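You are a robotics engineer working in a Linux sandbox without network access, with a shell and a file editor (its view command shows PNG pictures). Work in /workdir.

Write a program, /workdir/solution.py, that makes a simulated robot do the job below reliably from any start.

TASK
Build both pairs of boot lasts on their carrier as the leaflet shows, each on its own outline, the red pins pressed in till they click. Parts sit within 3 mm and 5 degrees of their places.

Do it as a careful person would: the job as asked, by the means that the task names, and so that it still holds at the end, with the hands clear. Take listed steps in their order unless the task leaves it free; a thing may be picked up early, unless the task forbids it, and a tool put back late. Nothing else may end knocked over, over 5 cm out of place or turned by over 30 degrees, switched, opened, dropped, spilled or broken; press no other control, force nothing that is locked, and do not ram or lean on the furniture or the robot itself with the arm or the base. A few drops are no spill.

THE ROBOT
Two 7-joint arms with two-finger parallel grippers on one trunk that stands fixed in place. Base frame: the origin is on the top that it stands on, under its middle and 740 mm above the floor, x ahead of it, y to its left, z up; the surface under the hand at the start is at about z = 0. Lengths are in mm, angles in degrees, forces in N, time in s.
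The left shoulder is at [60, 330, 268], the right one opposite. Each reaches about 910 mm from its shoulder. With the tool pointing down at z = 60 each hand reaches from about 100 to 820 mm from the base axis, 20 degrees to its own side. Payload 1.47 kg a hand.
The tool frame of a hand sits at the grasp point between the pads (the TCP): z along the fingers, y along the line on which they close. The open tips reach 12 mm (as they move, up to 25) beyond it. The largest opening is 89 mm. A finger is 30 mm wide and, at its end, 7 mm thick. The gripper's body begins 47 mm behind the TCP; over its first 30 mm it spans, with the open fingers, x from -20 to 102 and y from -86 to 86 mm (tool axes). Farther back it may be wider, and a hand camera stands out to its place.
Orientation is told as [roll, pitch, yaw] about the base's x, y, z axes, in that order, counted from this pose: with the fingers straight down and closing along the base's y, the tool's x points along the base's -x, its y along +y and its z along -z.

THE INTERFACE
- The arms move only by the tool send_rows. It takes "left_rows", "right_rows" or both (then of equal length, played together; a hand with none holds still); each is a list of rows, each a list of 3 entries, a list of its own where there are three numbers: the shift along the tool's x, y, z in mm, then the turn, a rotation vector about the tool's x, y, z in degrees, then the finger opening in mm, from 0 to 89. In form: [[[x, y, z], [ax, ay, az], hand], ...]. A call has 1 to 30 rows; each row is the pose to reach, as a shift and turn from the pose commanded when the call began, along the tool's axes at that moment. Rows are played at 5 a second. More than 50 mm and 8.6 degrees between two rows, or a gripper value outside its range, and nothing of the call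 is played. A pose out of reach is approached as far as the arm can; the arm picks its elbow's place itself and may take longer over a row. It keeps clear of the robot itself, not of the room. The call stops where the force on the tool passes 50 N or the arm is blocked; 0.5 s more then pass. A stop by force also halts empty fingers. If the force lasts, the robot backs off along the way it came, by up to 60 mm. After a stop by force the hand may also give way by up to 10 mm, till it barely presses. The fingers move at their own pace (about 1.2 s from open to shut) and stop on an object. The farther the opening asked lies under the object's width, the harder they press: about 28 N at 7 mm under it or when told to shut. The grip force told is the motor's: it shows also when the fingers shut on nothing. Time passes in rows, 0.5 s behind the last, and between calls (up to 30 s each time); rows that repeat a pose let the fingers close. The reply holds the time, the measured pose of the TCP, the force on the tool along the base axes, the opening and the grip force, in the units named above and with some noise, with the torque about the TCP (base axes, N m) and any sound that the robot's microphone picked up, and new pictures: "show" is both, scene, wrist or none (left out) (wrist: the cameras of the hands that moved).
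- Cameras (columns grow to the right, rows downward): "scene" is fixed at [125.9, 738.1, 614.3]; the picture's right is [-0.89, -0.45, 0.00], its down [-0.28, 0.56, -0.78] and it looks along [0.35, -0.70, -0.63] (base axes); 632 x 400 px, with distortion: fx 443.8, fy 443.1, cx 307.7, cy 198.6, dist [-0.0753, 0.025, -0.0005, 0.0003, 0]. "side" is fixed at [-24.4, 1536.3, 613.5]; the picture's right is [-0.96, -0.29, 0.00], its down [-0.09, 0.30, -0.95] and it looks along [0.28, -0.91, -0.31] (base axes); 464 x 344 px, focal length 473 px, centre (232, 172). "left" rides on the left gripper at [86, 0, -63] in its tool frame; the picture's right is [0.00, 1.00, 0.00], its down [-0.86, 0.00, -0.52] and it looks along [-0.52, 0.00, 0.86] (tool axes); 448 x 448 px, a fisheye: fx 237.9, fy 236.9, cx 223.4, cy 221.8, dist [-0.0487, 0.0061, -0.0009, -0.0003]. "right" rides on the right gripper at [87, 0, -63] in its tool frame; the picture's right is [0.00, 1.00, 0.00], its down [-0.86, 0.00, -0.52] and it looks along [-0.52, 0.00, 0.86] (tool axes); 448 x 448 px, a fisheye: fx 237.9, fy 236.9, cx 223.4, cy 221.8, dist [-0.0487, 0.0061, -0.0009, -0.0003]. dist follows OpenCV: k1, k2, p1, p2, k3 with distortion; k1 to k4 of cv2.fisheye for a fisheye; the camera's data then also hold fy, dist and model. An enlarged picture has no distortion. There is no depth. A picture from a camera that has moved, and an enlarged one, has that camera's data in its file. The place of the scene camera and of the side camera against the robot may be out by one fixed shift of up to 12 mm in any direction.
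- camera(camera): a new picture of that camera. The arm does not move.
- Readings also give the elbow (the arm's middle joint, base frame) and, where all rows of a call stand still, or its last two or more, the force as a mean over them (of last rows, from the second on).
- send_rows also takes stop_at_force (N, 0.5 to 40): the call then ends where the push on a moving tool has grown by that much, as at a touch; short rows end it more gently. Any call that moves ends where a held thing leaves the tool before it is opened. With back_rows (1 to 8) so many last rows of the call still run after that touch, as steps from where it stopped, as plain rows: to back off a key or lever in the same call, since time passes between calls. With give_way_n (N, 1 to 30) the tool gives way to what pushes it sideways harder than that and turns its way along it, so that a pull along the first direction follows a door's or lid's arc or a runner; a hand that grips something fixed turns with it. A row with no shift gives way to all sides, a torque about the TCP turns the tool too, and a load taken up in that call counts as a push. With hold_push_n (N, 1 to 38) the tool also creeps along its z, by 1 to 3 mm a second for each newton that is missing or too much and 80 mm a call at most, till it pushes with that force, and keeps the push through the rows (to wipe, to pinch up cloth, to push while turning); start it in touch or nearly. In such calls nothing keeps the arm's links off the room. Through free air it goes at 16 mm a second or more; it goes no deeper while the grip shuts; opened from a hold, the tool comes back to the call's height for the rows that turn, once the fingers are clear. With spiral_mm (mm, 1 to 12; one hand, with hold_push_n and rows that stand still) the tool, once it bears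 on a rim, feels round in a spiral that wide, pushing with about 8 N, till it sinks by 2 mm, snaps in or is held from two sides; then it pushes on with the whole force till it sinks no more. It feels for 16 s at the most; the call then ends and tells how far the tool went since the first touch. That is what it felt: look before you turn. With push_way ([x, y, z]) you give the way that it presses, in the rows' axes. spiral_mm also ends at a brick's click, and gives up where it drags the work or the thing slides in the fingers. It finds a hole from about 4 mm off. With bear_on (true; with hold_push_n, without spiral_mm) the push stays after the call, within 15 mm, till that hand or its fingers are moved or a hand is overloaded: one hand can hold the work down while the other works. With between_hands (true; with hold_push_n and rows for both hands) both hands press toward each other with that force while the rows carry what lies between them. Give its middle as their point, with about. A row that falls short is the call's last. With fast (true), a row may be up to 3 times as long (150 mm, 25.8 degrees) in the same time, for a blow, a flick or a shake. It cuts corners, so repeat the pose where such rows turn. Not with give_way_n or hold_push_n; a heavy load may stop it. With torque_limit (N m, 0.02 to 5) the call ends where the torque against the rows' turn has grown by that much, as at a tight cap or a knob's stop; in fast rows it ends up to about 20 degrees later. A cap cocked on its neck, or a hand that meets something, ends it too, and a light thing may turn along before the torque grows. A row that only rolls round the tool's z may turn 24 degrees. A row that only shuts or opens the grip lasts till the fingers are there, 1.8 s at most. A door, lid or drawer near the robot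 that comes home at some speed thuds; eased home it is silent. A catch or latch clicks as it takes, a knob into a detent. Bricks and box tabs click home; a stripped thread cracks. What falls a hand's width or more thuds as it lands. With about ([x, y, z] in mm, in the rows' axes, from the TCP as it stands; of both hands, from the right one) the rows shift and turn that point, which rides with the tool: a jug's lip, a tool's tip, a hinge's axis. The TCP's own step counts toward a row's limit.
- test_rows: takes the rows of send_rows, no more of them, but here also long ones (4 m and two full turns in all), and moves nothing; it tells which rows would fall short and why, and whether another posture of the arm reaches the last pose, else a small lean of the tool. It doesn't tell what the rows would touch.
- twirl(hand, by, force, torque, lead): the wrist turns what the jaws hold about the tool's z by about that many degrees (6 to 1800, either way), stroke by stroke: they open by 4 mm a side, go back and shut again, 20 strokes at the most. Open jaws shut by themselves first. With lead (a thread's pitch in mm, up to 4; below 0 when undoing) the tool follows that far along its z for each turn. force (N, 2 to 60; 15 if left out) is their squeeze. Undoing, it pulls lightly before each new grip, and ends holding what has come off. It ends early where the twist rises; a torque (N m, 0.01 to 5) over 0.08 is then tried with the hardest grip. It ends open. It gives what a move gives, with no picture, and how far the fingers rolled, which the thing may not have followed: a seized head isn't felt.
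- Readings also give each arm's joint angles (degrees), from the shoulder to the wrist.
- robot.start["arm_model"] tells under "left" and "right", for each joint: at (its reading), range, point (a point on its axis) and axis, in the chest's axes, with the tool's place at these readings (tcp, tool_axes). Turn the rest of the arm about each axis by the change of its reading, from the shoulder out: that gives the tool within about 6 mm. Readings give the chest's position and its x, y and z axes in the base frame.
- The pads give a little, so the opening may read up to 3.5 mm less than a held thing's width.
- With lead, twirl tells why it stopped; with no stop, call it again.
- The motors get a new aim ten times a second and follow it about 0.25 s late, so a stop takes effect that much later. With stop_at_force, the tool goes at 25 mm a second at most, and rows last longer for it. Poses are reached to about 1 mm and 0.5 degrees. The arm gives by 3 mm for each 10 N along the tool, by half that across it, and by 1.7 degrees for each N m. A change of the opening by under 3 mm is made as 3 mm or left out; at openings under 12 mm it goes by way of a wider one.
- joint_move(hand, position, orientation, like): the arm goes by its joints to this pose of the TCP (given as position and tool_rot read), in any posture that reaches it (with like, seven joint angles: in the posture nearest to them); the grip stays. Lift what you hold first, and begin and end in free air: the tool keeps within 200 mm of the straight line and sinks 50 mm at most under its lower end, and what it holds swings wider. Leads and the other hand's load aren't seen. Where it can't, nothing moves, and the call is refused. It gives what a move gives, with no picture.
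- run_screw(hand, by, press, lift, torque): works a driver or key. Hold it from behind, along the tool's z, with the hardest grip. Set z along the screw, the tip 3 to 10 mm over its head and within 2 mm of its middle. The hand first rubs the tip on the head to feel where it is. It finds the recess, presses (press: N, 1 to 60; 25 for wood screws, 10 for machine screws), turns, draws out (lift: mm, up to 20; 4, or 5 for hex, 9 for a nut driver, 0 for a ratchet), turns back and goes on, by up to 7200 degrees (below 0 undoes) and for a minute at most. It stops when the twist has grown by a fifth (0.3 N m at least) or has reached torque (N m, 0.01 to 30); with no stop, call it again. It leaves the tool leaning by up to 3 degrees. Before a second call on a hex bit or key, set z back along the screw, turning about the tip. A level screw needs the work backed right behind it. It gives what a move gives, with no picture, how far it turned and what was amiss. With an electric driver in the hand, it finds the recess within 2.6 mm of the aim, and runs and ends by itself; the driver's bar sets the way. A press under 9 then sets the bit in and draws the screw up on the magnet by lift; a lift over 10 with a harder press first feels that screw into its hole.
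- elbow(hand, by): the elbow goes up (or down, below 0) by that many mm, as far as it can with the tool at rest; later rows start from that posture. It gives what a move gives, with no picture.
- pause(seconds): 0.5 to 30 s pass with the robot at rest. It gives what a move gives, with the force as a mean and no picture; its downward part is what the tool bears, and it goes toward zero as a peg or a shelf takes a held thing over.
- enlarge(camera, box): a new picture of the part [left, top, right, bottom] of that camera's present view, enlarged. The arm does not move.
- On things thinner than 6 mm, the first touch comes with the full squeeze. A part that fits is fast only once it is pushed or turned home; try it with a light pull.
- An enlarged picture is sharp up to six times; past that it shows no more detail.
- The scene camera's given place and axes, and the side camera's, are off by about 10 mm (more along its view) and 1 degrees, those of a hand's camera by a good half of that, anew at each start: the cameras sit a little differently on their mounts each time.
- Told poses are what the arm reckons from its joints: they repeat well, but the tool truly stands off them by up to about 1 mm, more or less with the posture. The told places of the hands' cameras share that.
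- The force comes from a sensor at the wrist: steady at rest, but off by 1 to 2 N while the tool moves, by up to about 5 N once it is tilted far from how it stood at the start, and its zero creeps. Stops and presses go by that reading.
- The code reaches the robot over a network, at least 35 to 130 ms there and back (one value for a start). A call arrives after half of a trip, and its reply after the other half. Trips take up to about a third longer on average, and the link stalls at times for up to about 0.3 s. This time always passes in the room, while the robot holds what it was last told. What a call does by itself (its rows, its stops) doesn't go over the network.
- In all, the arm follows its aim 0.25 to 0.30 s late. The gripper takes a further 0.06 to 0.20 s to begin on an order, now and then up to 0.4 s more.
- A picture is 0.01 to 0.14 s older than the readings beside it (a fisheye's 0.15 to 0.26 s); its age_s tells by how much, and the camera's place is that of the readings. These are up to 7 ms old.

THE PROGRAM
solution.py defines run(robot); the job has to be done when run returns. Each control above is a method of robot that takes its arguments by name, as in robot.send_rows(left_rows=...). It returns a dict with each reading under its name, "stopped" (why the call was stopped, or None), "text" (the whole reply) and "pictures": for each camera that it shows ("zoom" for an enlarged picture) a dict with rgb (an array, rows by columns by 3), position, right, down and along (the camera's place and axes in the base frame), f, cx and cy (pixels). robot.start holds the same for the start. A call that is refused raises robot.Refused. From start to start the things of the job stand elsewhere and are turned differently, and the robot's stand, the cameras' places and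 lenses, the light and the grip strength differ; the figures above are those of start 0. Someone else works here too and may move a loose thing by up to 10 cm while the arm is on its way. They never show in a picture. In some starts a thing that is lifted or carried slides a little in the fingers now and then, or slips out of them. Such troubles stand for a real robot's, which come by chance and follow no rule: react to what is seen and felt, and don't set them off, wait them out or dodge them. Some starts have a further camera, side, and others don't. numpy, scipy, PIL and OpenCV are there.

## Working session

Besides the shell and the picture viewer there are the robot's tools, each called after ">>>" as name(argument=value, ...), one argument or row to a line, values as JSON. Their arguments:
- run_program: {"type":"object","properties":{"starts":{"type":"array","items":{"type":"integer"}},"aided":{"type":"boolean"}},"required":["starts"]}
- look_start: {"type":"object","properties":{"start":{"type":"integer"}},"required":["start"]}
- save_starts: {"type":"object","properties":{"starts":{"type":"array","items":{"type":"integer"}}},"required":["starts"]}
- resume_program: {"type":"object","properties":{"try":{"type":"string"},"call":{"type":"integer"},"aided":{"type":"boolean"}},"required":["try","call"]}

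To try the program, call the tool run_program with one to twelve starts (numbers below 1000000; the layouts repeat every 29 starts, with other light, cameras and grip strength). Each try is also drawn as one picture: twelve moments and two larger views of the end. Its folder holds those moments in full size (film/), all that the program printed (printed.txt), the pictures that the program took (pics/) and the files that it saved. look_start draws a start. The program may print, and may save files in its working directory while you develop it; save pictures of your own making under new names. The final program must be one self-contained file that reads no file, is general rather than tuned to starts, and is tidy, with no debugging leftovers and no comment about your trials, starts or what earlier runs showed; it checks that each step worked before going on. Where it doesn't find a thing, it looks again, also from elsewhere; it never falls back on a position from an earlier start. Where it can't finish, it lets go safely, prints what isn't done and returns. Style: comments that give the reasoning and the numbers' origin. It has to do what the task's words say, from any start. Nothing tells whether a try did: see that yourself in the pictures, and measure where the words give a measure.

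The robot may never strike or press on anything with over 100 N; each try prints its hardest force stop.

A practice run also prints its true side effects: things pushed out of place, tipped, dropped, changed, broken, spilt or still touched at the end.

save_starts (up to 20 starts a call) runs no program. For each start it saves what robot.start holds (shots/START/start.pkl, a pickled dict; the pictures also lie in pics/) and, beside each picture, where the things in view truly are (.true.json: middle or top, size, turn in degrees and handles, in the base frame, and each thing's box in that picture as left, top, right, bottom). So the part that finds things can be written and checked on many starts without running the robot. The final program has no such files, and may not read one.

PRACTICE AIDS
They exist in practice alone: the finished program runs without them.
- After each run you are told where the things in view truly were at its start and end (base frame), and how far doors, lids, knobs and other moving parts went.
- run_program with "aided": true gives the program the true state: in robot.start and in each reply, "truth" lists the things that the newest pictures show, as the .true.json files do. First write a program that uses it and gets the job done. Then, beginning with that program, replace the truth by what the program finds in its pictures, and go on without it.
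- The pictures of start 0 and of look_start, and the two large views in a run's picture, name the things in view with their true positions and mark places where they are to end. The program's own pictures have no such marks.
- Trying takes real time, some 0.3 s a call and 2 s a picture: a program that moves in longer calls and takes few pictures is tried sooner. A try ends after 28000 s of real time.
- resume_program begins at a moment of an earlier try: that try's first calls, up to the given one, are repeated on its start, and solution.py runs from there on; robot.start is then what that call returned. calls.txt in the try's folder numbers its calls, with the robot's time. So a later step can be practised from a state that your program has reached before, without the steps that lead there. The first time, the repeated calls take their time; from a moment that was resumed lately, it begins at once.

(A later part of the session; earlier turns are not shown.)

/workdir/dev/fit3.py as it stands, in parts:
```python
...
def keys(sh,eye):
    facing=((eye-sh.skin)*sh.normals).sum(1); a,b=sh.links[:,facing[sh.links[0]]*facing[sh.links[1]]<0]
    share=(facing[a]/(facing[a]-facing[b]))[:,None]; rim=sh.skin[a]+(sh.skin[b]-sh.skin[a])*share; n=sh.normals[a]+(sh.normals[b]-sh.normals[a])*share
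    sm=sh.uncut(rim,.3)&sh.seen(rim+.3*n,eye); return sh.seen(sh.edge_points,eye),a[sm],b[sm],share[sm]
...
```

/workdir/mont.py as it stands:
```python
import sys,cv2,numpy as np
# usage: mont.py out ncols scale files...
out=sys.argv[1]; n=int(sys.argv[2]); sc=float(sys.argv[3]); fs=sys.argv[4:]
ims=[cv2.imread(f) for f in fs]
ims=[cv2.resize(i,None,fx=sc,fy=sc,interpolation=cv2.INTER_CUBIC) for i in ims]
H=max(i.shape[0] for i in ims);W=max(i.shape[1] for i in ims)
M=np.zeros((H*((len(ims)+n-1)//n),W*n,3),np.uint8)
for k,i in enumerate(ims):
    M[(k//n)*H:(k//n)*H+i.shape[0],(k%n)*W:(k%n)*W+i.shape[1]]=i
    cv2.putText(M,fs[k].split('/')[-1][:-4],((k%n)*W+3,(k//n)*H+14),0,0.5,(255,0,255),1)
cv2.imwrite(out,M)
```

```bash
cd /workdir && for d in runs/015* runs/018* runs/019*; do echo $d; awk '/=====/{p=($0~/blue left forepart/)} p' $d/log.txt | grep " in \[\| sunk \| home \|seated\|settle" | cut -c12-100 | head -8; done; awk '/=====/{p=($0~/blue left forepart/)} p' runs/019_start1/log.txt | grep " in \[\| sunk " | tail -6;  python3 mont.py /tmp/m.png 3 0.9 $(ls runs/019_start1/o196* runs/019_start1/o206* runs/019_start1/o220* | head -3)
```

```text
runs/015_start0
in [ 1.  -0.5 66.2]r[-0.3  0.2 -0.2] F [ 0.6  0.2 -1.2] 55.60
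home [ 0.7 -0.  -0.3]r[0.1 0.  0. ] F [1.1 0.1 0.5] 55.60
settle 0.97 [0.7 0.4 2.5]r[0.6 3.3 0.4] 0
runs/015_start3
in [ 0.2 -0.8 66.1]r[-0.3 -0.1  0. ] F [ 0.5  0.3 -1.2] 54.80
home [0.1 0.2 0.8]r[0.1 0.1 0.1] F [ 0.2 -0.8  1.4] 54.80
settle 0.97 [-0.   0.3  2.5]r[0.1 2.4 0.2] 0
runs/018_start0
in [ 0.4  0.3 66.7]r[ 0.5  0.3 -0.2] [ 0.3 -0.3 -1.1]
sunk [ 0.5  0.1 -0.1]r[-0.2  0.4 -0.3] [ 0.  -0.2  0.4]
seated 0.94 [0.4 0.8 1.6]r[ 1.3  2.1 -0.3] 0
runs/018_start5
in [ 0.1 -0.1 66.6]r[-0.   0.1 -0. ] [ 0.1  0.7 -1.5]
sunk [ 1.4 -0.  -0.4]r[ 0.1 -0.3  0.4] [-0.2  0.5  0.2]
seated 0.96 [ 1.7 -0.2  0.9]r[-0.2  0.5 -0.2] 0
runs/019_start1
in [-0.1 -0.2 66.4]r[-0.   0.3 -0.1] [-0.1  0.1 -1.1]
sunk [ 0.6 -0.1 32.8]r[ 0.1 -0.2  0.3] [ 0.2  0.  -1. ]
sunk [ 3.5  0.6 27.9]r[ 0.2 -0.3 -0.3] [ 1.1 -0.4 -1.7]
sunk [ 3.7  0.5 27.6]r[ 0.1 -0.   0.1] [ 2.3  0.9 -1.1]
sunk [ 3.9  0.5 27. ]r[ 0.2 -0.6 -0.3] [ 1.4 -0.1 -1.3]
sunk [ 4.2  0.3 26.6]r[ 0.2 -0.6 -0.1] [ 0.9 -0.1 -1.1]
in [ 0.4 -0.5 66.4]r[-0.1  0.3  0.2] [ 0.3  0.2 -0.8]
sunk [ 1.   0.1 52.7]r[ 0.1 -0.2 -0.3] [ 0.2  0.  -2. ]
runs/019_start13
in [ 0.8  0.3 66.2]r[-0.   0.1 -0.3] [ 0.  -0.4 -1.4]
sunk [ 1.3 -0.3 35.6]r[ 0.1 -0.1  0. ] [ 1.4  0.3 -1.4]
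sunk [ 2.2  0.4 34.3]r[ 0.1 -0.5  0.1] [ 0.9 -0.2 -1.2]
sunk [ 3.3  0.2 33.2]r[ 0.1 -0.2  0. ] [ 1.8 -0.5 -1.4]
sunk [ 3.9  0.9 32.5]r[ 0.1 -0.4  0. ] [ 1.5 -0.3  0. ]
sunk [ 4.4  0.1 31.4]r[-0.1 -0.5 -0.1] [1.  0.  0.3]
runs/019_start2
in [ 0.7  0.  66.8]r[-0.1  1.4  0.2] [-0.4 -0.3 -1.6]
sunk [ 1.   0.4 -0.4]r[ 0.1 -0.3 -0.3] [-0.3 -0.5  0. ]
seated 0.94 [1.  1.  0.4]r[ 1.4  0.7 -0.5] 0
runs/019_start24
in [ 0.1  0.2 66.9]r[-0.2 -0.   0.2] [-0.1  0.3 -0.8]
sunk [ 1.5 -0.1 -0.6]r[-0.1  0.1  0.2] [-0.5  0.   0.9]
seated 0.96 [ 1.5 -0.   0.2]r[0.5 0.8 0. ] 0
runs/019_start6
in [ 0.5 -0.3 66.6]r[-0.2  0.5 -0.3] [ 0.3  1.1 -1.8]
sunk [ 1.1  0.2 -0.3]r[-0.1 -0.2  0.3] [0.  0.5 0. ]
seated 0.99 [0.7 0.3 1.1]r[0.  1.8 0.2] 0
runs/019_start7
in [ 0.8 -0.1 67.4]r[-0.2  1.4 -0.4] [-0.1  0.2 -1.1]
sunk [ 2.   0.5 34.7]r[ 0.2 -0.4  0.1] [ 1.1  0.3 -1.2]
sunk [ 2.1  0.5 34.7]r[ 0.1 -0.4  0. ] [ 1.2  0.1 -1.4]
sunk [ 3.4  0.2 33.5]r[ 0.  -0.1 -0.1] [ 1.8  0.  -1. ]
sunk [ 3.8  1.2 31.8]r[ 0.1 -0.6 -0.1] [ 0.7 -0.2 -1.3]
sunk [ 4.7  0.  31.1]r[-0.2 -0.6  0. ] [ 0.4 -0.2 -1.1]
232  432.0 in [ 0.4 -0.5 66.4]r[-0.1  0.3  0.2] [ 0.3  0.2 -0.8]
233  434.3 sunk [ 1.   0.1 52.7]r[ 0.1 -0.2 -0.3] [ 0.2  0.  -2. ]
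234  436.1 sunk [ 4.5  0.2 49.9]r[ 0.3 -0.5 -0. ] [ 1.   0.1 -1.8]
235  438.0 sunk [ 6.   0.5 48.2]r[ 0.3 -0.5 -0.2] [ 0.5  0.2 -1.3]
236  440.5 sunk [ 6.1  1.8 47.5]r[ 0.3 -0.8 -0.2] [1.5 0.  0.1]
237  443.0 sunk [ 6.6  0.8 47.3]r[ 0.4 -0.7 -0.3] [ 0.9  0.3 -1.3]
```

View /tmp/m.png

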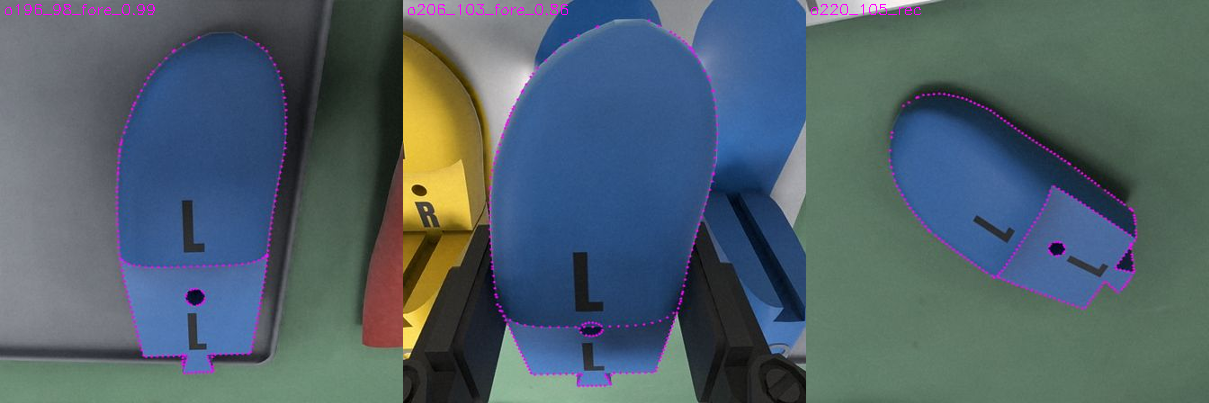

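View /workdir/runs/019_start13/film.png

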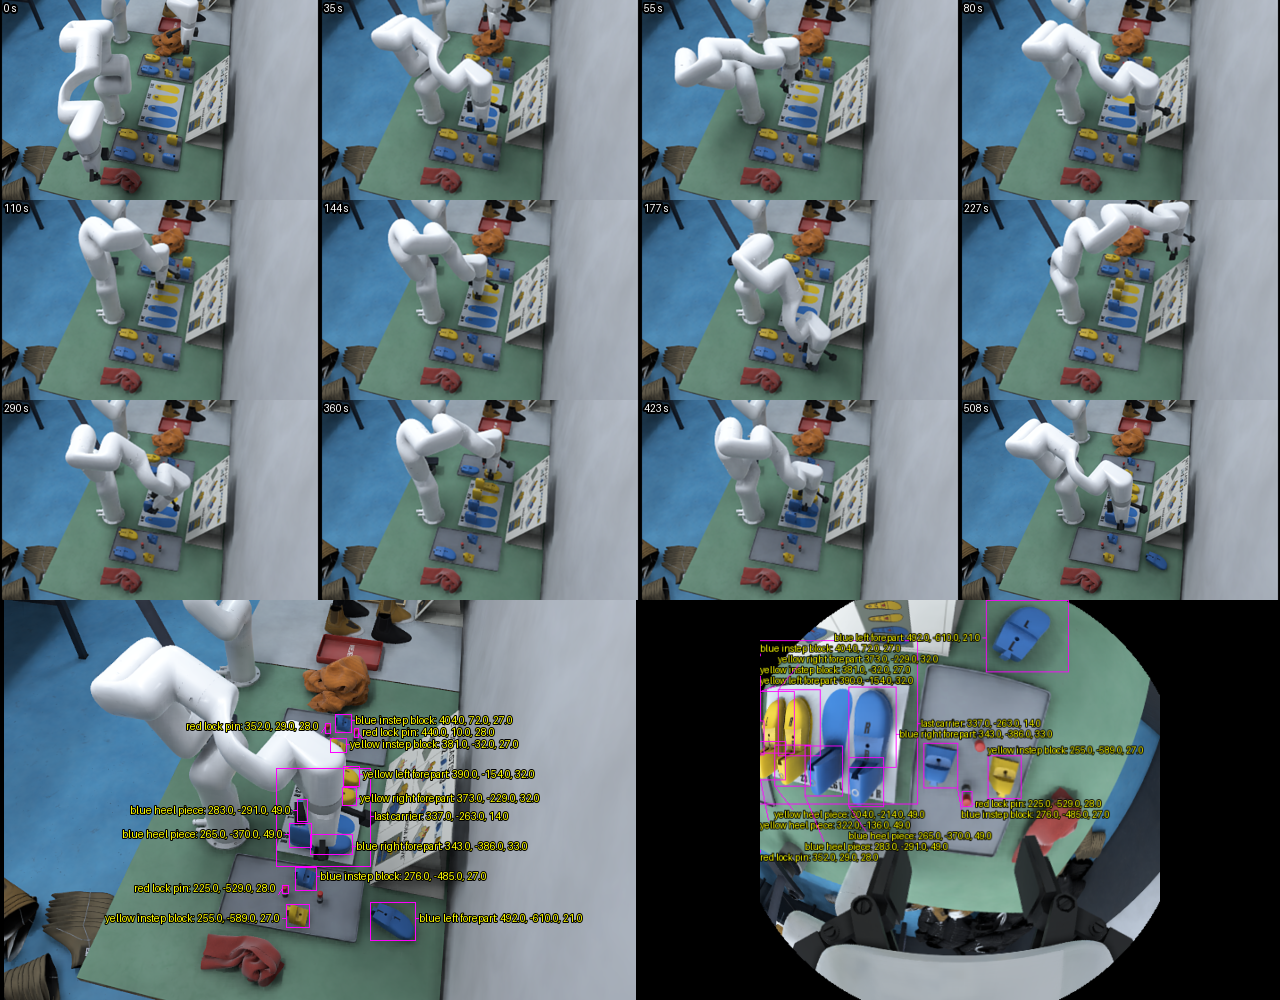

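```bash
cd /workdir && cat > dev/p0.py <<'E'
import numpy as np
Z=[0,0,0]
def mk(robot,h='right'):
    def go(tag,rows,**k):
        try: r=robot.send_rows(**{h+'_rows':rows},**k)
        except robot.Refused as e: print(tag,'REFUSED',e); return
        print(tag,r[h+'_position'],r[h+'_tool_rot'],r[h+'_wrist_force'],r[h+'_wrist_torque'],r.get('heard') or '',(r['stopped'] or '')[:60])
        return r
    return go
E
cat dev/p0.py - > solution.py <<'E'
def run(robot):
    go=mk(robot)
    go('still',[[Z,Z,0]]*3)
    for i in range(17):
        r=go(str(66-4*i-4),[[[0,0,2],Z,0],[[0,0,4],Z,0],[[0,0,4],Z,0],[[0,0,4],Z,0]],show='wrist' if i%3==0 else 'none')
        if r['right_wrist_force'][2]>14: break
    robot.camera(camera='right'); robot.camera(camera='scene')
E
```

```text
(no output)
```

>>> resume_program(
  try="019_start1",
  call=206,
)

```text
start 1: the program ran to its end; ended at 403 s after 20 calls; force stops 0; side effects: last fore is still touched; picture: runs/020_start1/film.png
truly, at the start (base frame, mm): last carrier middle [406.0, -1.0, 14.0], turned -79.0 degrees; yellow heel piece middle [443.0, 336.0, 42.0], turned 14.0 degrees; yellow left forepart middle [306.0, -269.0, 25.0], turned 12.0 degrees; yellow instep block middle [362.0, 216.0, 27.0], turned 14.0 degrees; yellow heel piece middle [530.0, -230.0, 42.0], turned 7.0 degrees; yellow right forepart middle [219.0, 298.0, 25.0], turned 9.0 degrees; yellow instep block middle [448.0, -352.0, 27.0], turned 7.0 degrees; blue heel piece middle [459.0, 233.0, 42.0], turned 12.0 degrees; blue left forepart middle [332.0, -373.0, 26.0], turned 10.0 degrees; blue instep block middle [343.0, 320.0, 27.0], turned 12.0 degrees; blue heel piece middle [544.0, -334.0, 42.0], turned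 6.0 degrees; blue right forepart middle [245.0, 196.0, 26.0], turned 8.0 degrees; blue instep block middle [431.0, -247.0, 27.0], turned 6.0 degrees; red lock pin middle [312.0, 261.0, 28.0], turned 101.0 degrees; red lock pin middle [401.0, 277.0, 28.0], turned 101.0 degrees; red lock pin middle [399.0, -307.0, 28.0], turned 99.0 degrees
truly, at the end (base frame, mm): last carrier middle [406.0, -1.0, 14.0], turned -79.0 degrees; yellow heel piece middle [342.0, 109.0, 49.0], turned 10.0 degrees; yellow left forepart middle [412.0, 120.0, 32.0], turned 10.0 degrees; yellow instep block middle [362.0, 216.0, 27.0], turned 14.0 degrees; yellow heel piece middle [357.0, 30.0, 49.0], turned 11.0 degrees; yellow right forepart middle [427.0, 44.0, 32.0], turned 10.0 degrees; yellow instep block middle [448.0, -352.0, 27.0], turned 7.0 degrees; blue heel piece middle [383.0, -127.0, 49.0], turned 10.0 degrees; blue left forepart middle [449.0, -37.0, 33.0], turned 11.0 degrees; blue instep block middle [343.0, 320.0, 27.0], turned 12.0 degrees; blue heel piece middle [369.0, -49.0, 49.0], turned 10.0 degrees; blue right forepart middle [245.0, 196.0, 26.0], turned 8.0 degrees; blue instep block middle [431.0, -247.0, 27.0], turned 6.0 degrees; red lock pin middle [312.0, 261.0, 28.0], turned 101.0 degrees; red lock pin middle [401.0, 277.0, 28.0], turned 101.0 degrees; red lock pin middle [399.0, -307.0, 28.0], turned 99.0 degrees
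still [433.1, -38.0, 109.5] [-0.3, -0.5, -169.9] [0.0, 0.1, -1.1] [0.02, 0.05, -0.02]  
62 [433.0, -37.7, 105.5] [-0.3, -0.5, -169.9] [-0.2, 0.0, -1.1] [0.02, 0.02, -0.02]  
58 [432.9, -38.0, 101.2] [-0.3, -0.5, -169.9] [0.1, 0.2, -1.2] [-0.01, 0.06, -0.03]  
54 [433.0, -38.1, 97.1] [-0.3, -0.5, -169.9] [0.2, -0.5, -0.9] [0.09, 0.05, -0.02]  
50 [433.1, -38.0, 93.1] [-0.3, -0.5, -169.9] [0.0, -0.1, -1.1] [0.02, 0.02, -0.01]  
46 [433.2, -37.7, 89.0] [-0.3, -0.5, -169.9] [0.4, -0.1, -1.0] [0.0, 0.08, 0.0]  
42 [433.2, -37.8, 85.1] [-0.3, -0.5, -169.9] [0.2, 0.2, -0.9] [-0.03, 0.05, -0.01]  
38 [433.0, -37.8, 81.6] [-0.2, -0.5, -169.9] [0.0, -0.2, -1.0] [0.03, 0.03, -0.01]  
34 [433.3, -37.8, 77.5] [-0.3, -0.5, -169.9] [0.2, -0.1, -1.1] [0.02, 0.06, -0.01]  
30 [433.3, -37.5, 73.2] [-0.3, -0.5, -169.9] [0.0, 0.0, -0.9] [-0.01, 0.03, -0.01]  
26 [433.1, -37.5, 69.2] [-0.3, -0.5, -169.9] [0.1, -0.1, -0.9] [0.01, 0.05, -0.01]  
22 [432.7, -37.7, 65.3] [-0.3, -0.5, -169.9] [-0.2, -0.1, -0.7] [0.02, 0.0, -0.02]  
18 [432.9, -37.7, 61.0] [-0.3, -0.5, -169.9] [0.2, -0.1, -1.4] [0.02, 0.05, 0.0]  
14 [433.0, -37.5, 58.0] [-0.3, -0.5, -169.9] [0.1, -0.4, -1.0] [0.06, 0.03, -0.01]  
10 [433.0, -37.5, 53.6] [-0.3, -0.5, -169.9] [0.1, -0.3, -1.3] [0.05, 0.04, -0.01]  
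6 [433.3, -38.0, 49.0] [-0.3, -0.5, -169.9] [0.1, 0.0, -1.2] [0.0, 0.06, 0.0]  
2 [433.2, -37.9, 45.2] [-0.3, -0.5, -169.9] [-0.2, 0.1, -0.8] [-0.02, 0.0, 0.0]  
-2 [433.3, -38.1, 43.1] [-0.3, -0.4, -169.9] [-0.3, -0.2, 2.4] [-0.01, 0.01, -0.01]
```

```bash
cd /workdir && cat dev/p0.py - > solution.py <<'E'
def run(robot):
    go=mk(robot)
    for dx,dy in ((-.8,0),(-1.6,0),(-1.2,.8),(-1.2,-.8),(-2.4,0),(0,0),(0,.8),(0,-.8),(.8,0),(.8,.4),(1.4,0),(2,0)):
        r=go(f'{dx},{dy}',[[[dx,dy,0],Z,0]]+[[[dx,dy,z],Z,0] for z in range(4,61,4)],stop_at_force=6)
        if r['stopped']: break
        r=go('   up',[[[0,0,-z],Z,0] for z in range(5,61,5)]+[[[-dx,-dy,-60],Z,0]],stop_at_force=6)
        if r['stopped']: break
    robot.enlarge(camera='right',box=[130,130,320,350])
E
```

```text
(no output)
```

>>> resume_program(
  try="019_start1",
  call=206,
)

```text
start 1: the program ran to its end; ended at 443 s after 20 calls; force stops 0; side effects: last fore is still touched; picture: runs/021_start1/film.png
truly, at the start (base frame, mm): last carrier middle [406.0, -1.0, 14.0], turned -79.0 degrees; yellow heel piece middle [443.0, 336.0, 42.0], turned 14.0 degrees; yellow left forepart middle [306.0, -269.0, 25.0], turned 12.0 degrees; yellow instep block middle [362.0, 216.0, 27.0], turned 14.0 degrees; yellow heel piece middle [530.0, -230.0, 42.0], turned 7.0 degrees; yellow right forepart middle [219.0, 298.0, 25.0], turned 9.0 degrees; yellow instep block middle [448.0, -352.0, 27.0], turned 7.0 degrees; blue heel piece middle [459.0, 233.0, 42.0], turned 12.0 degrees; blue left forepart middle [332.0, -373.0, 26.0], turned 10.0 degrees; blue instep block middle [343.0, 320.0, 27.0], turned 12.0 degrees; blue heel piece middle [544.0, -334.0, 42.0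], turned 6.0 degrees; blue right forepart middle [245.0, 196.0, 26.0], turned 8.0 degrees; blue instep block middle [431.0, -247.0, 27.0], turned 6.0 degrees; red lock pin middle [312.0, 261.0, 28.0], turned 101.0 degrees; red lock pin middle [401.0, 277.0, 28.0], turned 101.0 degrees; red lock pin middle [399.0, -307.0, 28.0], turned 99.0 degrees
truly, at the end (base frame, mm): last carrier middle [406.0, -1.0, 14.0], turned -79.0 degrees; yellow heel piece middle [342.0, 109.0, 49.0], turned 10.0 degrees; yellow left forepart middle [412.0, 120.0, 32.0], turned 10.0 degrees; yellow instep block middle [362.0, 216.0, 27.0], turned 14.0 degrees; yellow heel piece middle [357.0, 30.0, 49.0], turned 11.0 degrees; yellow right forepart middle [427.0, 44.0, 32.0], turned 10.0 degrees; yellow instep block middle [448.0, -352.0, 27.0], turned 7.0 degrees; blue heel piece middle [383.0, -127.0, 49.0], turned 10.0 degrees; blue left forepart middle [450.0, -37.0, 78.0], turned 11.0 degrees; blue instep block middle [343.0, 320.0, 27.0], turned 12.0 degrees; blue heel piece middle [369.0, -49.0, 49.0], turned 11.0 degrees; blue right forepart middle [245.0, 196.0, 26.0], turned 8.0 degrees; blue instep block middle [431.0, -247.0, 27.0], turned 6.0 degrees; red lock pin middle [312.0, 261.0, 28.0], turned 101.0 degrees; red lock pin middle [401.0, 277.0, 28.0], turned 101.0 degrees; red lock pin middle [399.0, -307.0, 28.0], turned 99.0 degrees
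-0.8,0 [432.3, -37.9, 49.1] [-0.3, -0.5, -169.9] [0.3, 0.0, -1.1] [0.01, 0.04, -0.02]  
   up [432.8, -37.9, 109.8] [-0.3, -0.5, -169.9] [0.2, 0.0, -1.4] [0.0, 0.07, -0.01]  
-1.6,0 [431.7, -38.4, 49.0] [-0.3, -0.5, -169.9] [0.2, 0.1, -1.2] [0.0, 0.01, -0.01]  
   up [433.8, -37.7, 109.5] [-0.3, -0.5, -169.9] [-0.3, 0.1, -1.0] [0.03, 0.04, -0.01]  
-1.2,0.8 [431.8, -38.6, 49.3] [-0.3, -0.5, -169.9] [0.1, 0.1, -1.2] [0.0, 0.06, -0.02]  
   up [433.5, -38.0, 109.8] [-0.3, -0.5, -169.9] [-0.3, 0.2, -0.8] [0.03, 0.06, -0.03]  
-1.2,-0.8 [431.6, -37.9, 49.3] [-0.3, -0.5, -169.9] [0.0, 0.1, -1.0] [-0.01, 0.02, -0.01]  
   up [433.3, -38.3, 109.4] [-0.3, -0.5, -169.9] [0.0, -0.1, -1.2] [0.05, 0.05, -0.03]  
-2.4,0 [431.3, -38.6, 50.1] [-0.2, -0.3, -169.9] [3.1, -0.4, -0.1] [0.06, -0.02, 0.01]  
   up [433.3, -38.5, 109.6] [-0.3, -0.5, -169.9] [-0.1, 0.3, -1.1] [0.0, 0.04, -0.04]  
0,0 [432.9, -38.1, 49.1] [-0.3, -0.5, -169.9] [0.2, 0.0, -0.9] [0.01, 0.05, -0.01]  
   up [433.0, -38.1, 109.5] [-0.3, -0.5, -169.9] [0.0, -0.1, -1.1] [0.01, 0.03, -0.02]  
0,0.8 [432.7, -38.4, 49.1] [-0.3, -0.5, -169.9] [0.0, 0.7, -0.6] [0.0, 0.05, -0.04]  
   up [433.1, -38.2, 109.1] [-0.2, -0.5, -169.9] [0.3, -0.1, -1.2] [0.02, 0.07, -0.01]  
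0,-0.8 [433.0, -37.4, 49.6] [-0.2, -0.5, -169.9] [0.3, 0.0, -0.8] [0.0, 0.07, -0.01]  
   up [433.5, -38.0, 109.7] [-0.3, -0.5, -169.9] [-0.1, 0.1, -0.8] [0.02, 0.03, -0.02]  
0.8,0 [433.6, -37.7, 49.1] [-0.3, -0.5, -169.9] [0.1, 0.3, -0.6] [-0.02, 0.05, -0.02]  
   up [433.0, -38.1, 109.6] [-0.3, -0.4, -169.9] [0.2, -0.1, -0.9] [0.02, 0.06, -0.03]  
0.8,0.4 [433.6, -37.5, 88.1] [-0.3, -0.4, -170.0] [-0.2, 0.3, -1.8] [0.04, -0.05, -0.05]  stopped in row 9 (right hand): the force on the tool changed
```

```bash
cd /workdir && cat dev/p0.py - > solution.py <<'E'
def run(robot):
    go=mk(robot)
    for dx,dy in ((1.3,.5),(1.6,-.5),(1.8,.5)):
        r0=go('still',[[Z,Z,0]])
        r=go(f'{dx},{dy}',[[[dx,dy,0],Z,0]]+[[[dx,dy,z],Z,0] for z in range(4,41,4)],stop_at_force=6)
        r=go('back',[[[-dx-1.8,-dy,0],Z,0]]*3)
        n=int(r['right_position'][2]-49)
        r=go('on',[[[0,0,z],Z,0] for z in range(3,n,3)],stop_at_force=8)
        if r['stopped']:
            r=go('back',[[[-2,0,0],Z,0]]*3)
            n=int(r['right_position'][2]-49)
            r=go('on',[[[0,0,z],Z,0] for z in range(3,n,3)],stop_at_force=8)
            break
        n=109.5-r['right_position'][2]
        r=go('   up',[[[0,0,-z],Z,0] for z in np.linspace(0,n,14)]+[[[1.8,0,-n],Z,0]],stop_at_force=6)
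E
```

```text
(no output)
```

>>> resume_program(
  try="019_start1",
  call=206,
)

```text
start 1: the program ran to its end; ended at 386 s after 6 calls; force stops 0; side effects: last fore is still touched; picture: runs/022_start1/film.png
truly, at the start (base frame, mm): last carrier middle [406.0, -1.0, 14.0], turned -79.0 degrees; yellow heel piece middle [443.0, 336.0, 42.0], turned 14.0 degrees; yellow left forepart middle [306.0, -269.0, 25.0], turned 12.0 degrees; yellow instep block middle [362.0, 216.0, 27.0], turned 14.0 degrees; yellow heel piece middle [530.0, -230.0, 42.0], turned 7.0 degrees; yellow right forepart middle [219.0, 298.0, 25.0], turned 9.0 degrees; yellow instep block middle [448.0, -352.0, 27.0], turned 7.0 degrees; blue heel piece middle [459.0, 233.0, 42.0], turned 12.0 degrees; blue left forepart middle [332.0, -373.0, 26.0], turned 10.0 degrees; blue instep block middle [343.0, 320.0, 27.0], turned 12.0 degrees; blue heel piece middle [544.0, -334.0, 42.0], turned 6.0 degrees; blue right forepart middle [245.0, 196.0, 26.0], turned 8.0 degrees; blue instep block middle [431.0, -247.0, 27.0], turned 6.0 degrees; red lock pin middle [312.0, 261.0, 28.0], turned 101.0 degrees; red lock pin middle [401.0, 277.0, 28.0], turned 101.0 degrees; red lock pin middle [399.0, -307.0, 28.0], turned 99.0 degrees
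truly, at the end (base frame, mm): last carrier middle [406.0, -1.0, 14.0], turned -79.0 degrees; yellow heel piece middle [342.0, 109.0, 49.0], turned 10.0 degrees; yellow left forepart middle [412.0, 120.0, 32.0], turned 10.0 degrees; yellow instep block middle [362.0, 216.0, 27.0], turned 14.0 degrees; yellow heel piece middle [357.0, 30.0, 49.0], turned 11.0 degrees; yellow right forepart middle [427.0, 44.0, 32.0], turned 10.0 degrees; yellow instep block middle [448.0, -352.0, 27.0], turned 7.0 degrees; blue heel piece middle [383.0, -127.0, 49.0], turned 10.0 degrees; blue left forepart middle [456.0, -35.0, 80.0], turned 11.0 degrees; blue instep block middle [343.0, 320.0, 27.0], turned 12.0 degrees; blue heel piece middle [372.0, -49.0, 52.0], turned 11.0 degrees; blue right forepart middle [245.0, 196.0, 26.0], turned 8.0 degrees; blue instep block middle [431.0, -247.0, 27.0], turned 6.0 degrees; red lock pin middle [312.0, 261.0, 28.0], turned 101.0 degrees; red lock pin middle [401.0, 277.0, 28.0], turned 101.0 degrees; red lock pin middle [399.0, -307.0, 28.0], turned 99.0 degrees
still [433.0, -38.0, 109.6] [-0.3, -0.5, -169.9] [0.0, 0.1, -1.2] [0.02, 0.04, -0.02]  
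1.3,0.5 [434.8, -37.6, 94.5] [-0.3, -0.3, -170.0] [0.8, 0.7, -1.0] [0.05, -0.05, -0.06]  stopped in row 7 (right hand): the force on the tool changed
back [432.7, -38.0, 96.0] [-0.2, -0.1, -169.9] [2.6, 0.1, 0.3] [-0.02, -0.12, -0.01]  
on [435.4, -37.1, 93.0] [-0.5, 0.6, -169.9] [1.7, 0.5, -0.2] [0.04, -0.08, -0.03]  stopped in row 5 (right hand): the force on the tool changed
back [434.4, -37.5, 93.7] [-0.4, 0.7, -170.0] [2.6, 0.2, 0.2] [-0.04, -0.14, -0.02]  
on [437.5, -36.5, 90.4] [-0.7, 1.3, -170.0] [2.0, 0.0, 0.0] [0.09, -0.08, -0.01]  stopped in row 5 (right hand): the force on the tool changed
```

```bash
cd /workdir && grep -v "   fit" runs/019_start6/log.txt | sed -n "/forepart', 3) blue right forepart 1/,\$p" | grep -v "None None\|=====" | cut -c1-250 | uniq -f2 | head -24; grep -v " J " runs/019_start2/log.txt | sed -n '/^16[0-9].*=====/,/^178.*lay/p' | cut -c1-200;  grep " in \[" runs/019_start2/log.txt runs/019_start24/log.txt | cut -c14-120
```

```text
257  483.2 grasp 50.93 right [ 55.6 139.5   0.1]r[  0.1   0.6 102.7] tool [ 47.9 172.9  29.8]r[-179.9    0.6  102.7] hold [-34.    0.2  30. ]r[-180.    0.    0.] 54.96
258  487.8    J right [52.5, 9.3, 35.1, 123.7, -7.1, 49.3, 1.3] [87.9, 142.5, 135.4] [0.0, -0.4, -89.5]
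258  487.8    TEXT right hand out of reach, approached as far as the arm can: row 15 (row 15: the arm would meet the other arm; short by 22.0 mm and 5.0 degrees)
259  488.6    TEXT right hand out of reach, approached as far as the arm can: row 1 (row 1: the arm would meet the other arm; short by 8.0 mm and 2.0 degrees)
260  489.5    TEXT right hand out of reach, approached as far as the arm can: row 1 (row 1: the arm would meet the other arm; short by 9.0 mm and 0.0 degrees)
260  489.5 SETBACK blue right forepart the robot refused: it found no way there; nothing moved
260  489.5 grasp 51.80 right [ 55.6 139.5   0.1]r[  0.1   0.6 102.7] tool [ 43.8 188.   28.5]r[-179.9    8.1  102.8] hold [-45.5   0.9  35.1]r[-180.     7.5    0. ] 56.27
261  490.8    TEXT right hand out of reach, approached as far as the arm can: row 1 (row 1: the arm would meet the other arm; short by 9.0 mm and 2.0 degrees)
263  492.6    TEXT right hand out of reach, approached as far as the arm can: row 1 (row 1: the arm would meet the other arm; short by 9.0 mm and 0.0 degrees)
263  492.6 SETBACK blue right forepart the robot refused: it found no way there; nothing moved
263  492.6 grasp 51.93 right [ 55.6 139.5   0.1]r[  0.1   0.6 102.7] tool [ 47.9 172.9  29.8]r[179.9  -0.6 -77.3] hold [34.  -0.2 30. ]r[180.   0. 180.] 54.96
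264  495.6    J right [57.5, 9.2, 31.6, 121.1, -6.2, 51.5, 50.8] [75.9, 151.6, 149.0] [0.2, -0.1, -138.2]
264  495.6    TEXT right hand out of reach, approached as far as the arm can: row 9 (row 9: the arm would meet the other arm; short by 2.0 mm and 5.0 degrees)
265  496.7    J right [57.5, 9.1, 31.6, 121.1, -6.2, 51.5, 50.7] [76.1, 151.5, 149.0] [0.2, -0.1, -138.1]
265  496.7    TEXT right hand out of reach, approached as far as the arm can: row 2 (row 2: the arm would meet the other arm; short by 3.0 mm and 7.0 degrees)
266  497.6    TEXT right hand out of reach, approached as far as the arm can: row 1 (row 1: the arm would meet the other arm; short by 6.0 mm and 0.0 degrees)
266  497.6 SETBACK blue right forepart the robot refused: it found no way there; nothing moved
266  497.6 grasp 52.32 right [ 55.6 139.5   0.1]r[  0.1   0.6 102.7] tool [ 42.9 189.3  30.9]r[-179.9  -14.4  102.7] hold [-57.5   1.5  17. ]r[-180.  -15.    0.] 57.44
267  499.4    J right [57.6, 9.4, 31.7, 120.8, -6.4, 51.6, 50.2] [75.7, 152.9, 149.0] [0.2, -0.1, -137.4]
267  499.4    TEXT right hand out of reach, approached as far as the arm can: row 2 (row 2: the arm would meet the other arm; short by 5.0 mm and 5.0 degrees)
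268  500.5    J right [57.6, 9.4, 31.6, 120.8, -6.4, 51.6, 50.2] [75.9, 153.0, 149.1] [0.2, -0.1, -137.4]
268  500.5    TEXT right hand out of reach, approached as far as the arm can: row 2 (row 2: the arm would meet the other arm; short by 5.0 mm and 6.0 degrees)
269  501.4    TEXT right hand out of reach, approached as far as the arm can: row 1 (row 1: the arm would meet the other arm; short by 7.0 mm and 0.0 degrees)
269  501.4 SETBACK blue right forepart the robot refused: it found no way there; nothing moved
t2/log.txt: 65  106.8 in [-0.3 -0.  11.6]r[-0.4  0.2 -0.4] [-0.7 -0.5  0. ]
t2/log.txt: 74  121.2 in [ 0.4 -0.6  9.6]r[ 0.2 -0.1 -0.2] [-0.5 -0.1 -0.4]
t2/log.txt: 94  162.3 in [0.8 0.3 9.2]r[0.  0.1 0.1] [ 0.5  0.5 -0.4]
t2/log.txt:112  198.2 in [0.5 0.5 9. ]r[-0.3  0.1  0.1] [ 0.5  0.3 -1. ]
t2/log.txt:135  242.6 in [-0.  -0.3  9.3]r[ 0.1 -0.2 -0.2] [ 0.1 -0.2 -1.3]
t2/log.txt:157  284.4 in [-0.1 -0.1 73.8]r[-0.3  8.5 -0.1] [ 0.2 -0.8  0.9]
t2/log.txt:166  297.3 in [-0.1 -0.1 73.7]r[-0.4  7.6 -0.2] [ 0.2 -0.8  1.1]
t2/log.txt:175  310.3 in [-1.3 -0.  73.9]r[-0.2  8.5  0.3] [ 0.5 -0.9  0.9]
t2/log.txt:209  391.9 in [-0.8 -0.3 73.7]r[-0.9  8.8  0.3] [ 0.4 -0.7  0.8]
t2/log.txt:217  405.1 in [ 0.8 -0.2 66.1]r[-0.1 -0.2 -0. ] [-0.2 -0.3 -1.4]
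t2/log.txt:237  446.3 in [ 0.6 -0.5 66.6]r[ 0.2 -0.   0.2] [ 0.  -0.4 -1.2]
t2/log.txt:257  488.5 in [ 0.7  0.  66.8]r[-0.1  1.4  0.2] [-0.4 -0.3 -1.6]
t2/log.txt:278  534.0 in [ 1.3 -0.1 67. ]r[0.2 0.2 0.1] [ 1.3  0.  -1.2]
t2/log.txt:299  579.5 in [ 0.5 -0.4 36.2]r[-0.1 -0.2 -0.1] [-0.1 -0.3 -0.4]
t2/log.txt:316  615.4 in [ 0.8 -0.3 36.4]r[0.  0.1 0.1] [-0.1 -0.6 -0.8]
t2/log.txt:333  651.5 in [ 0.5  0.1 36.9]r[0.3 0.  0.1] [-0.6 -0.9 -0.6]
t2/log.txt:353  693.3 in [ 0.7  0.  36.5]r[-0.2  0.2 -0.4] [ 1.   0.1 -0.1]
t2/log.txt:373  737.5 in [-0.6  0.4 25. ]r[0.  1.1 1.7] [ 0.2 -0.7 -0.4]
t2/log.txt:401  789.1 in [-0.7 -0.1 24.9]r[-0.2  1.2  1.6] [-0.5 -0.4 -0.3]
t2/log.txt:445  869.1 in [ 0.5 -0.  25.4]r[-0.1  0.3  2.1] [ 1.  -0.1  0.3]
t2/log.txt:472  921.0 in [ 0.5  0.3 25.1]r[ 0.1 -0.3  2.1] [ 0.8 -0.3  0.4]
t24/log.txt: 67  109.0 in [-0.  0.  9.]r[-0.1  0.3  0.1] [-0.1  0.5 -0.8]
t24/log.txt: 90  153.0 in [-0.4 -0.4  9.3]r[-0.1  0.  -0.2] [ 0.2 -0.4 -1. ]
t24/log.txt:111  193.9 in [0.2 0.5 9.4]r[ 0.  -0.4 -0. ] [ 0.   0.5 -1. ]
t24/log.txt:131  231.5 in [ 0.  -0.1  9.1]r[-0.1  0.5  0.2] [-0.2  1.  -1.2]
t24/log.txt:148  265.4 in [ 1.4 -0.  66.3]r[-0.2  0.1  0.2] [-0.1  0.7 -0.8]
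t24/log.txt:166  302.1 in [ 0.8  0.3 66.2]r[0.4 0.  0.3] [ 0.   0.4 -0.7]
t24/log.txt:184  339.5 in [ 0.1  0.2 66.9]r[-0.2 -0.   0.2] [-0.1  0.3 -0.8]
t24/log.txt:202  377.3 in [ 0.4  0.3 66.6]r[ 0.1 -0.1  0.1] [ 0.2  0.4 -1. ]
t24/log.txt:220  415.4 in [ 0.8  0.1 36.8]r[ 0.1 -0.3  0.1] [0.  0.4 0. ]
t24/log.txt:237  447.4 in [ 0.9  0.6 36.1]r[ 0.  -0.   0.2] [-0.3  0.1  0. ]
t24/log.txt:254  481.8 in [ 1.2  0.1 36.6]r[-0.   0.   0.4] [ 0.   0.1 -0.1]
t24/log.txt:271  517.0 in [ 0.5 -0.1 36.7]r[-0.   0.4  0. ] [-0.2  0.4 -0.3]
t24/log.txt:288  550.4 in [ 1.9  0.5 28.1]r[-0.1  0.4  1.7] [-0.3  0.4 -0.1]
t24/log.txt:296  559.9 in [-0.5 -0.6 24.5]r[-0.1  1.3  1.6] [-0.1  0.4 -0.1]
t24/log.txt:322  608.2 in [ 0.9  0.8 30. ]r[ 0.2 -0.6  1.9] [-0.7 -0.2  0.2]
t24/log.txt:330  617.6 in [ 1.   0.9 30.2]r[ 0.4 -0.5  1.9] [-0.4 -0.2  0.3]
t24/log.txt:338  627.2 in [-0.6 -0.1 25.1]r[-0.2 -0.6  1.6] [0.  0.3 0. ]
t24/log.txt:366  680.7 in [-0.1 -0.2 25.6]r[0.1 1.1 2.2] [-0.2  0.4 -0.2]
t24/log.txt:392  726.8 in [-0.3  0.5 24.9]r[0.2 1.  1.7] [-0.1  0.8 -0.3]
```

```bash
cd /workdir && cat dev/p0.py - > solution.py <<'E'
from scipy.spatial.transform import Rotation as R
def T(p,rot):
    M=np.eye(4); M[:3,3]=p; M[:3,:3]=R.from_euler('xyz',rot,degrees=True).as_matrix()@np.diag([-1,1,-1]); return M
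def row(a,b,o):
    d=np.linalg.inv(a)@b; return [d[:3,3].tolist(),R.from_matrix(d[:3,:3]).as_rotvec(degrees=True).tolist(),o]
def run(robot):
    go=mk(robot)
    if robot.start['time_s']>450:
        s=robot.start
        for lp,ly in (((420,600,260),-90),((200,780,260),-90),((520,400,260),-90),((320,800,160),-90)):
            try: s=robot.joint_move(hand='left',position=list(lp),orientation=[0,0,ly],like=[-np.degrees(np.arctan2(lp[1]-330,lp[0]-60)),0,0,110,0,70,0])
            except robot.Refused as e: print(lp,e); continue
            print('left',s['left_joint angles'],'right',s['right_position'],s['right_tool_rot'],s['right_joint angles'])
            a=T(s['right_position'],s['right_tool_rot'])
            for p,rot in (((48,173),(0,0,-77)),((48,173),(0,0,103)),((48,173),(0,20,103)),((48,173),(0,-20,103)),((48,173),(0,20,-77)),((48,173),(0,-20,-77)),((48,173),(0,40,-77)),((48,173),(0,-40,-77))):
                r=robot.test_rows(right_rows=[row(a,T((200,100,140),rot),70),row(a,T((*p,140),rot),70),row(a,T((*p,30),rot),70)])
                print('  ',rot,r['text'][:230].replace('\n',' | '))
        print(r.keys())
        return
    dx,dy=1.3,.5
    r=go(f'{dx},{dy}',[[[dx,dy,0],Z,0]]+[[[dx,dy,z],Z,0] for z in range(4,41,4)],stop_at_force=6)
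    go('open',[[Z,Z,64]]*4)
    go('up',[[[0,0,-20],Z,64],[[0,0,-45],Z,64]])
    robot.camera(camera='right')
    go('shut',[[[-16,0,0],Z,0]]*5)
    go('down',[[[0,0,z],Z,0] for z in range(3,80,3)],stop_at_force=3)
    for f in (8,16,24):
        r=go(f'push{f}',[[Z,Z,0]]*10,hold_push_n=f,give_way_n=1.5)
        if r['right_position'][2]<69: break
    go('ease',[[Z,Z,0]]*6,hold_push_n=1,give_way_n=1.5)
    go('up',[[[0,0,-20],Z,64],[[0,0,-60],Z,64]])
E
```

```text
(no output)
```

>>> resume_program(
  try="019_start1",
  call=206,
)

```text
start 1: the program ran to its end; ended at 397 s after 11 calls; force stops 0; side effects: none; picture: runs/023_start1/film.png
truly, at the start (base frame, mm): last carrier middle [406.0, -1.0, 14.0], turned -79.0 degrees; yellow heel piece middle [443.0, 336.0, 42.0], turned 14.0 degrees; yellow left forepart middle [306.0, -269.0, 25.0], turned 12.0 degrees; yellow instep block middle [362.0, 216.0, 27.0], turned 14.0 degrees; yellow heel piece middle [530.0, -230.0, 42.0], turned 7.0 degrees; yellow right forepart middle [219.0, 298.0, 25.0], turned 9.0 degrees; yellow instep block middle [448.0, -352.0, 27.0], turned 7.0 degrees; blue heel piece middle [459.0, 233.0, 42.0], turned 12.0 degrees; blue left forepart middle [332.0, -373.0, 26.0], turned 10.0 degrees; blue instep block middle [343.0, 320.0, 27.0], turned 12.0 degrees; blue heel piece middle [544.0, -334.0, 42.0], turned 6.0 degrees; blue right forepart middle [245.0, 196.0, 26.0], turned 8.0 degrees; blue instep block middle [431.0, -247.0, 27.0], turned 6.0 degrees; red lock pin middle [312.0, 261.0, 28.0], turned 101.0 degrees; red lock pin middle [401.0, 277.0, 28.0], turned 101.0 degrees; red lock pin middle [399.0, -307.0, 28.0], turned 99.0 degrees
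truly, at the end (base frame, mm): last carrier middle [406.0, -1.0, 14.0], turned -79.0 degrees; yellow heel piece middle [342.0, 109.0, 49.0], turned 10.0 degrees; yellow left forepart middle [412.0, 120.0, 32.0], turned 10.0 degrees; yellow instep block middle [362.0, 216.0, 27.0], turned 14.0 degrees; yellow heel piece middle [357.0, 30.0, 49.0], turned 11.0 degrees; yellow right forepart middle [427.0, 44.0, 32.0], turned 10.0 degrees; yellow instep block middle [448.0, -352.0, 27.0], turned 7.0 degrees; blue heel piece middle [383.0, -127.0, 49.0], turned 10.0 degrees; blue left forepart middle [455.0, -35.0, 66.0], turned 11.0 degrees; blue instep block middle [343.0, 320.0, 27.0], turned 12.0 degrees; blue heel piece middle [372.0, -48.0, 52.0], turned 11.0 degrees; blue right forepart middle [245.0, 196.0, 26.0], turned 8.0 degrees; blue instep block middle [431.0, -247.0, 27.0], turned 6.0 degrees; red lock pin middle [312.0, 261.0, 28.0], turned 101.0 degrees; red lock pin middle [401.0, 277.0, 28.0], turned 101.0 degrees; red lock pin middle [399.0, -307.0, 28.0], turned 99.0 degrees
1.3,0.5 [434.8, -38.1, 91.5] [-0.3, -0.4, -170.0] [0.2, 0.0, -1.8] [0.05, -0.03, -0.04]  stopped in row 8 (right hand): the force on the tool changed
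open [434.8, -38.0, 91.5] [-0.2, -0.4, -169.9] [0.1, -0.2, 0.4] [0.03, 0.02, -0.01]  
up [434.9, -38.3, 136.8] [-0.3, -0.3, -169.9] [0.2, -0.5, 0.0] [0.07, 0.03, -0.01]  
shut [419.1, -41.6, 136.5] [-0.2, -0.2, -169.6] [0.5, -0.3, 0.1] [0.05, 0.07, -0.01]  
down [419.6, -41.4, 121.4] [-0.2, -0.2, -169.6] [0.9, 0.0, 0.8] [0.02, 0.04, 0.0]  stopped in row 7 (right hand): the force on the tool changed
push8 [418.7, -41.5, 117.1] [-0.1, -0.7, -169.5] [-1.1, -1.8, 6.5] [0.04, 0.14, 0.01]  
push16 [418.5, -41.9, 109.1] [0.2, -2.4, -169.4] [-0.8, -0.5, 14.2] [-0.07, 0.22, 0.01]  
push24 [420.1, -41.1, 108.1] [1.4, -5.3, -169.7] [1.7, -0.1, 24.1] [-0.13, 0.31, 0.0]  
ease [416.3, -44.0, 108.6] [1.6, -6.3, -169.7] [0.2, 0.0, 0.7] [0.06, 0.04, -0.03]  
up [422.3, -41.4, 168.7] [1.6, -6.4, -169.8] [0.8, 0.1, 0.3] [0.0, 0.1, -0.01]
```

>>> resume_program(
  try="019_start6",
  call=257,
)

```text
start 6: the program ran to its end; ended at 499 s after 36 calls; force stops 0; side effects: none; picture: runs/024_start6/film.png
truly, at the start (base frame, mm): last carrier middle [372.0, -37.0, 14.0], turned -90.0 degrees; yellow heel piece middle [469.0, 288.0, 42.0], turned 3.0 degrees; yellow left forepart middle [226.0, -277.0, 25.0], turned 2.0 degrees; yellow instep block middle [369.0, 184.0, 27.0], turned 3.0 degrees; yellow heel piece middle [453.0, -278.0, 42.0], turned -3.0 degrees; yellow right forepart middle [242.0, 292.0, 25.0], turned -2.0 degrees; yellow instep block middle [351.0, -384.0, 27.0], turned -3.0 degrees; blue heel piece middle [466.0, 184.0, 42.0], turned 1.0 degrees; blue left forepart middle [233.0, -385.0, 26.0], turned 0.0 degrees; blue instep block middle [369.0, 291.0, 27.0], turned 1.0 degrees; blue heel piece middle [449.0, -383.0, 42.0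], turned -4.0 degrees; blue right forepart middle [42.0, 191.0, 21.0], turned 102.0 degrees; blue instep block middle [352.0, -278.0, 27.0], turned -4.0 degrees; red lock pin middle [327.0, 238.0, 28.0], turned 90.0 degrees; red lock pin middle [417.0, 238.0, 28.0], turned 90.0 degrees; red lock pin middle [310.0, -331.0, 28.0], turned 89.0 degrees
truly, at the end (base frame, mm): last carrier middle [372.0, -37.0, 14.0], turned -90.0 degrees; yellow heel piece middle [329.0, 83.0, 49.0], turned 0.0 degrees; yellow left forepart middle [399.0, 81.0, 32.0], turned 0.0 degrees; yellow instep block middle [369.0, 184.0, 27.0], turned 3.0 degrees; yellow heel piece middle [329.0, 3.0, 49.0], turned 0.0 degrees; yellow right forepart middle [400.0, 5.0, 32.0], turned 0.0 degrees; yellow instep block middle [351.0, -384.0, 27.0], turned -3.0 degrees; blue heel piece middle [325.0, -157.0, 49.0], turned 0.0 degrees; blue left forepart middle [407.0, -78.0, 33.0], turned 1.0 degrees; blue instep block middle [369.0, 291.0, 27.0], turned 1.0 degrees; blue heel piece middle [326.0, -77.0, 49.0], turned 2.0 degrees; blue right forepart middle [42.0, 191.0, 21.0], turned 102.0 degrees; blue instep block middle [352.0, -278.0, 27.0], turned -4.0 degrees; red lock pin middle [327.0, 238.0, 28.0], turned 90.0 degrees; red lock pin middle [417.0, 238.0, 28.0], turned 90.0 degrees; red lock pin middle [310.0, -331.0, 28.0], turned 89.0 degrees
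) right hand would fall short: row 2, 3 (row 2: the arm would meet the other arm; short by 133.0 mm and 0.0 degrees; no clear posture reaches the last pose from here; it does with the tool turned by [8.0, 12.0, -4.0] degrees about t
   (0, -20, 103) every row is in reach
   (0, 20, -77) every row is in reach
   (0, -20, -77) right hand would fall short: row 2, 3 (row 2: the arm would meet the other arm; short by 133.0 mm and 0.0 degrees; no clear posture reaches the last pose from here; it does with the tool turned by [25.0, -15.0, 7.0] degrees about 
   (0, 40, -77) right hand would fall short: row 3 (row 3: the arm would meet the robot's body; short by 72.0 mm and 0.0 degrees; another posture of the arm reaches the last pose)
   (0, -40, -77) right hand would fall short: row 1, 2, 3 (row 1: the arm would meet the other arm; short by 25.0 mm and 10.0 degrees; no clear posture reaches the last pose from here)
left [-39.7, 18.0, -23.5, 107.2, 8.4, 56.6, 23.1] right [377.7, -76.9, 149.5] [-0.2, -0.4, 180.0] [26.8, -5.9, 11.5, 137.1, 2.1, 48.9, 36.8]
   (0, 0, -77) right hand would fall short: row 2, 3 (row 2: the arm would meet the other arm; short by 116.0 mm and 0.0 degrees; no clear posture reaches the last pose from here; it does with the tool turned by [15.0, 3.0, 0.0] degrees about th
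   (0, 0, 103) every row is in reach
   (0, 20, 103) right hand would fall short: row 2, 3 (row 2: the arm would meet the other arm; short by 137.0 mm and 0.0 degrees; no clear posture reaches the last pose from here; it does with the tool turned by [15.0, 3.0, 0.0] degrees about th
   (0, -20, 103) every row is in reach
   (0, 20, -77) right hand would fall short: row 2, 3 (row 2: the arm would meet the other arm; short by 84.0 mm and 0.0 degrees; another posture of the arm reaches the last pose)
   (0, -20, -77) right hand would fall short: row 2, 3 (row 2: the arm would meet the other arm; short by 137.0 mm and 0.0 degrees; no clear posture reaches the last pose from here; it does with the tool turned by [25.0, -15.0, 7.0] degrees about 
   (0, 40, -77) right hand would fall short: row 3 (row 3: the arm would meet the robot's body; short by 72.0 mm and 0.0 degrees; another posture of the arm reaches the last pose)
   (0, -40, -77) right hand would fall short: row 1, 2, 3 (row 1: the arm would meet the other arm; short by 31.0 mm and 13.0 degrees; no clear posture reaches the last pose from here)
dict_keys(['stopped', 'text', 'right hand would fall short', 'pictures'])
```

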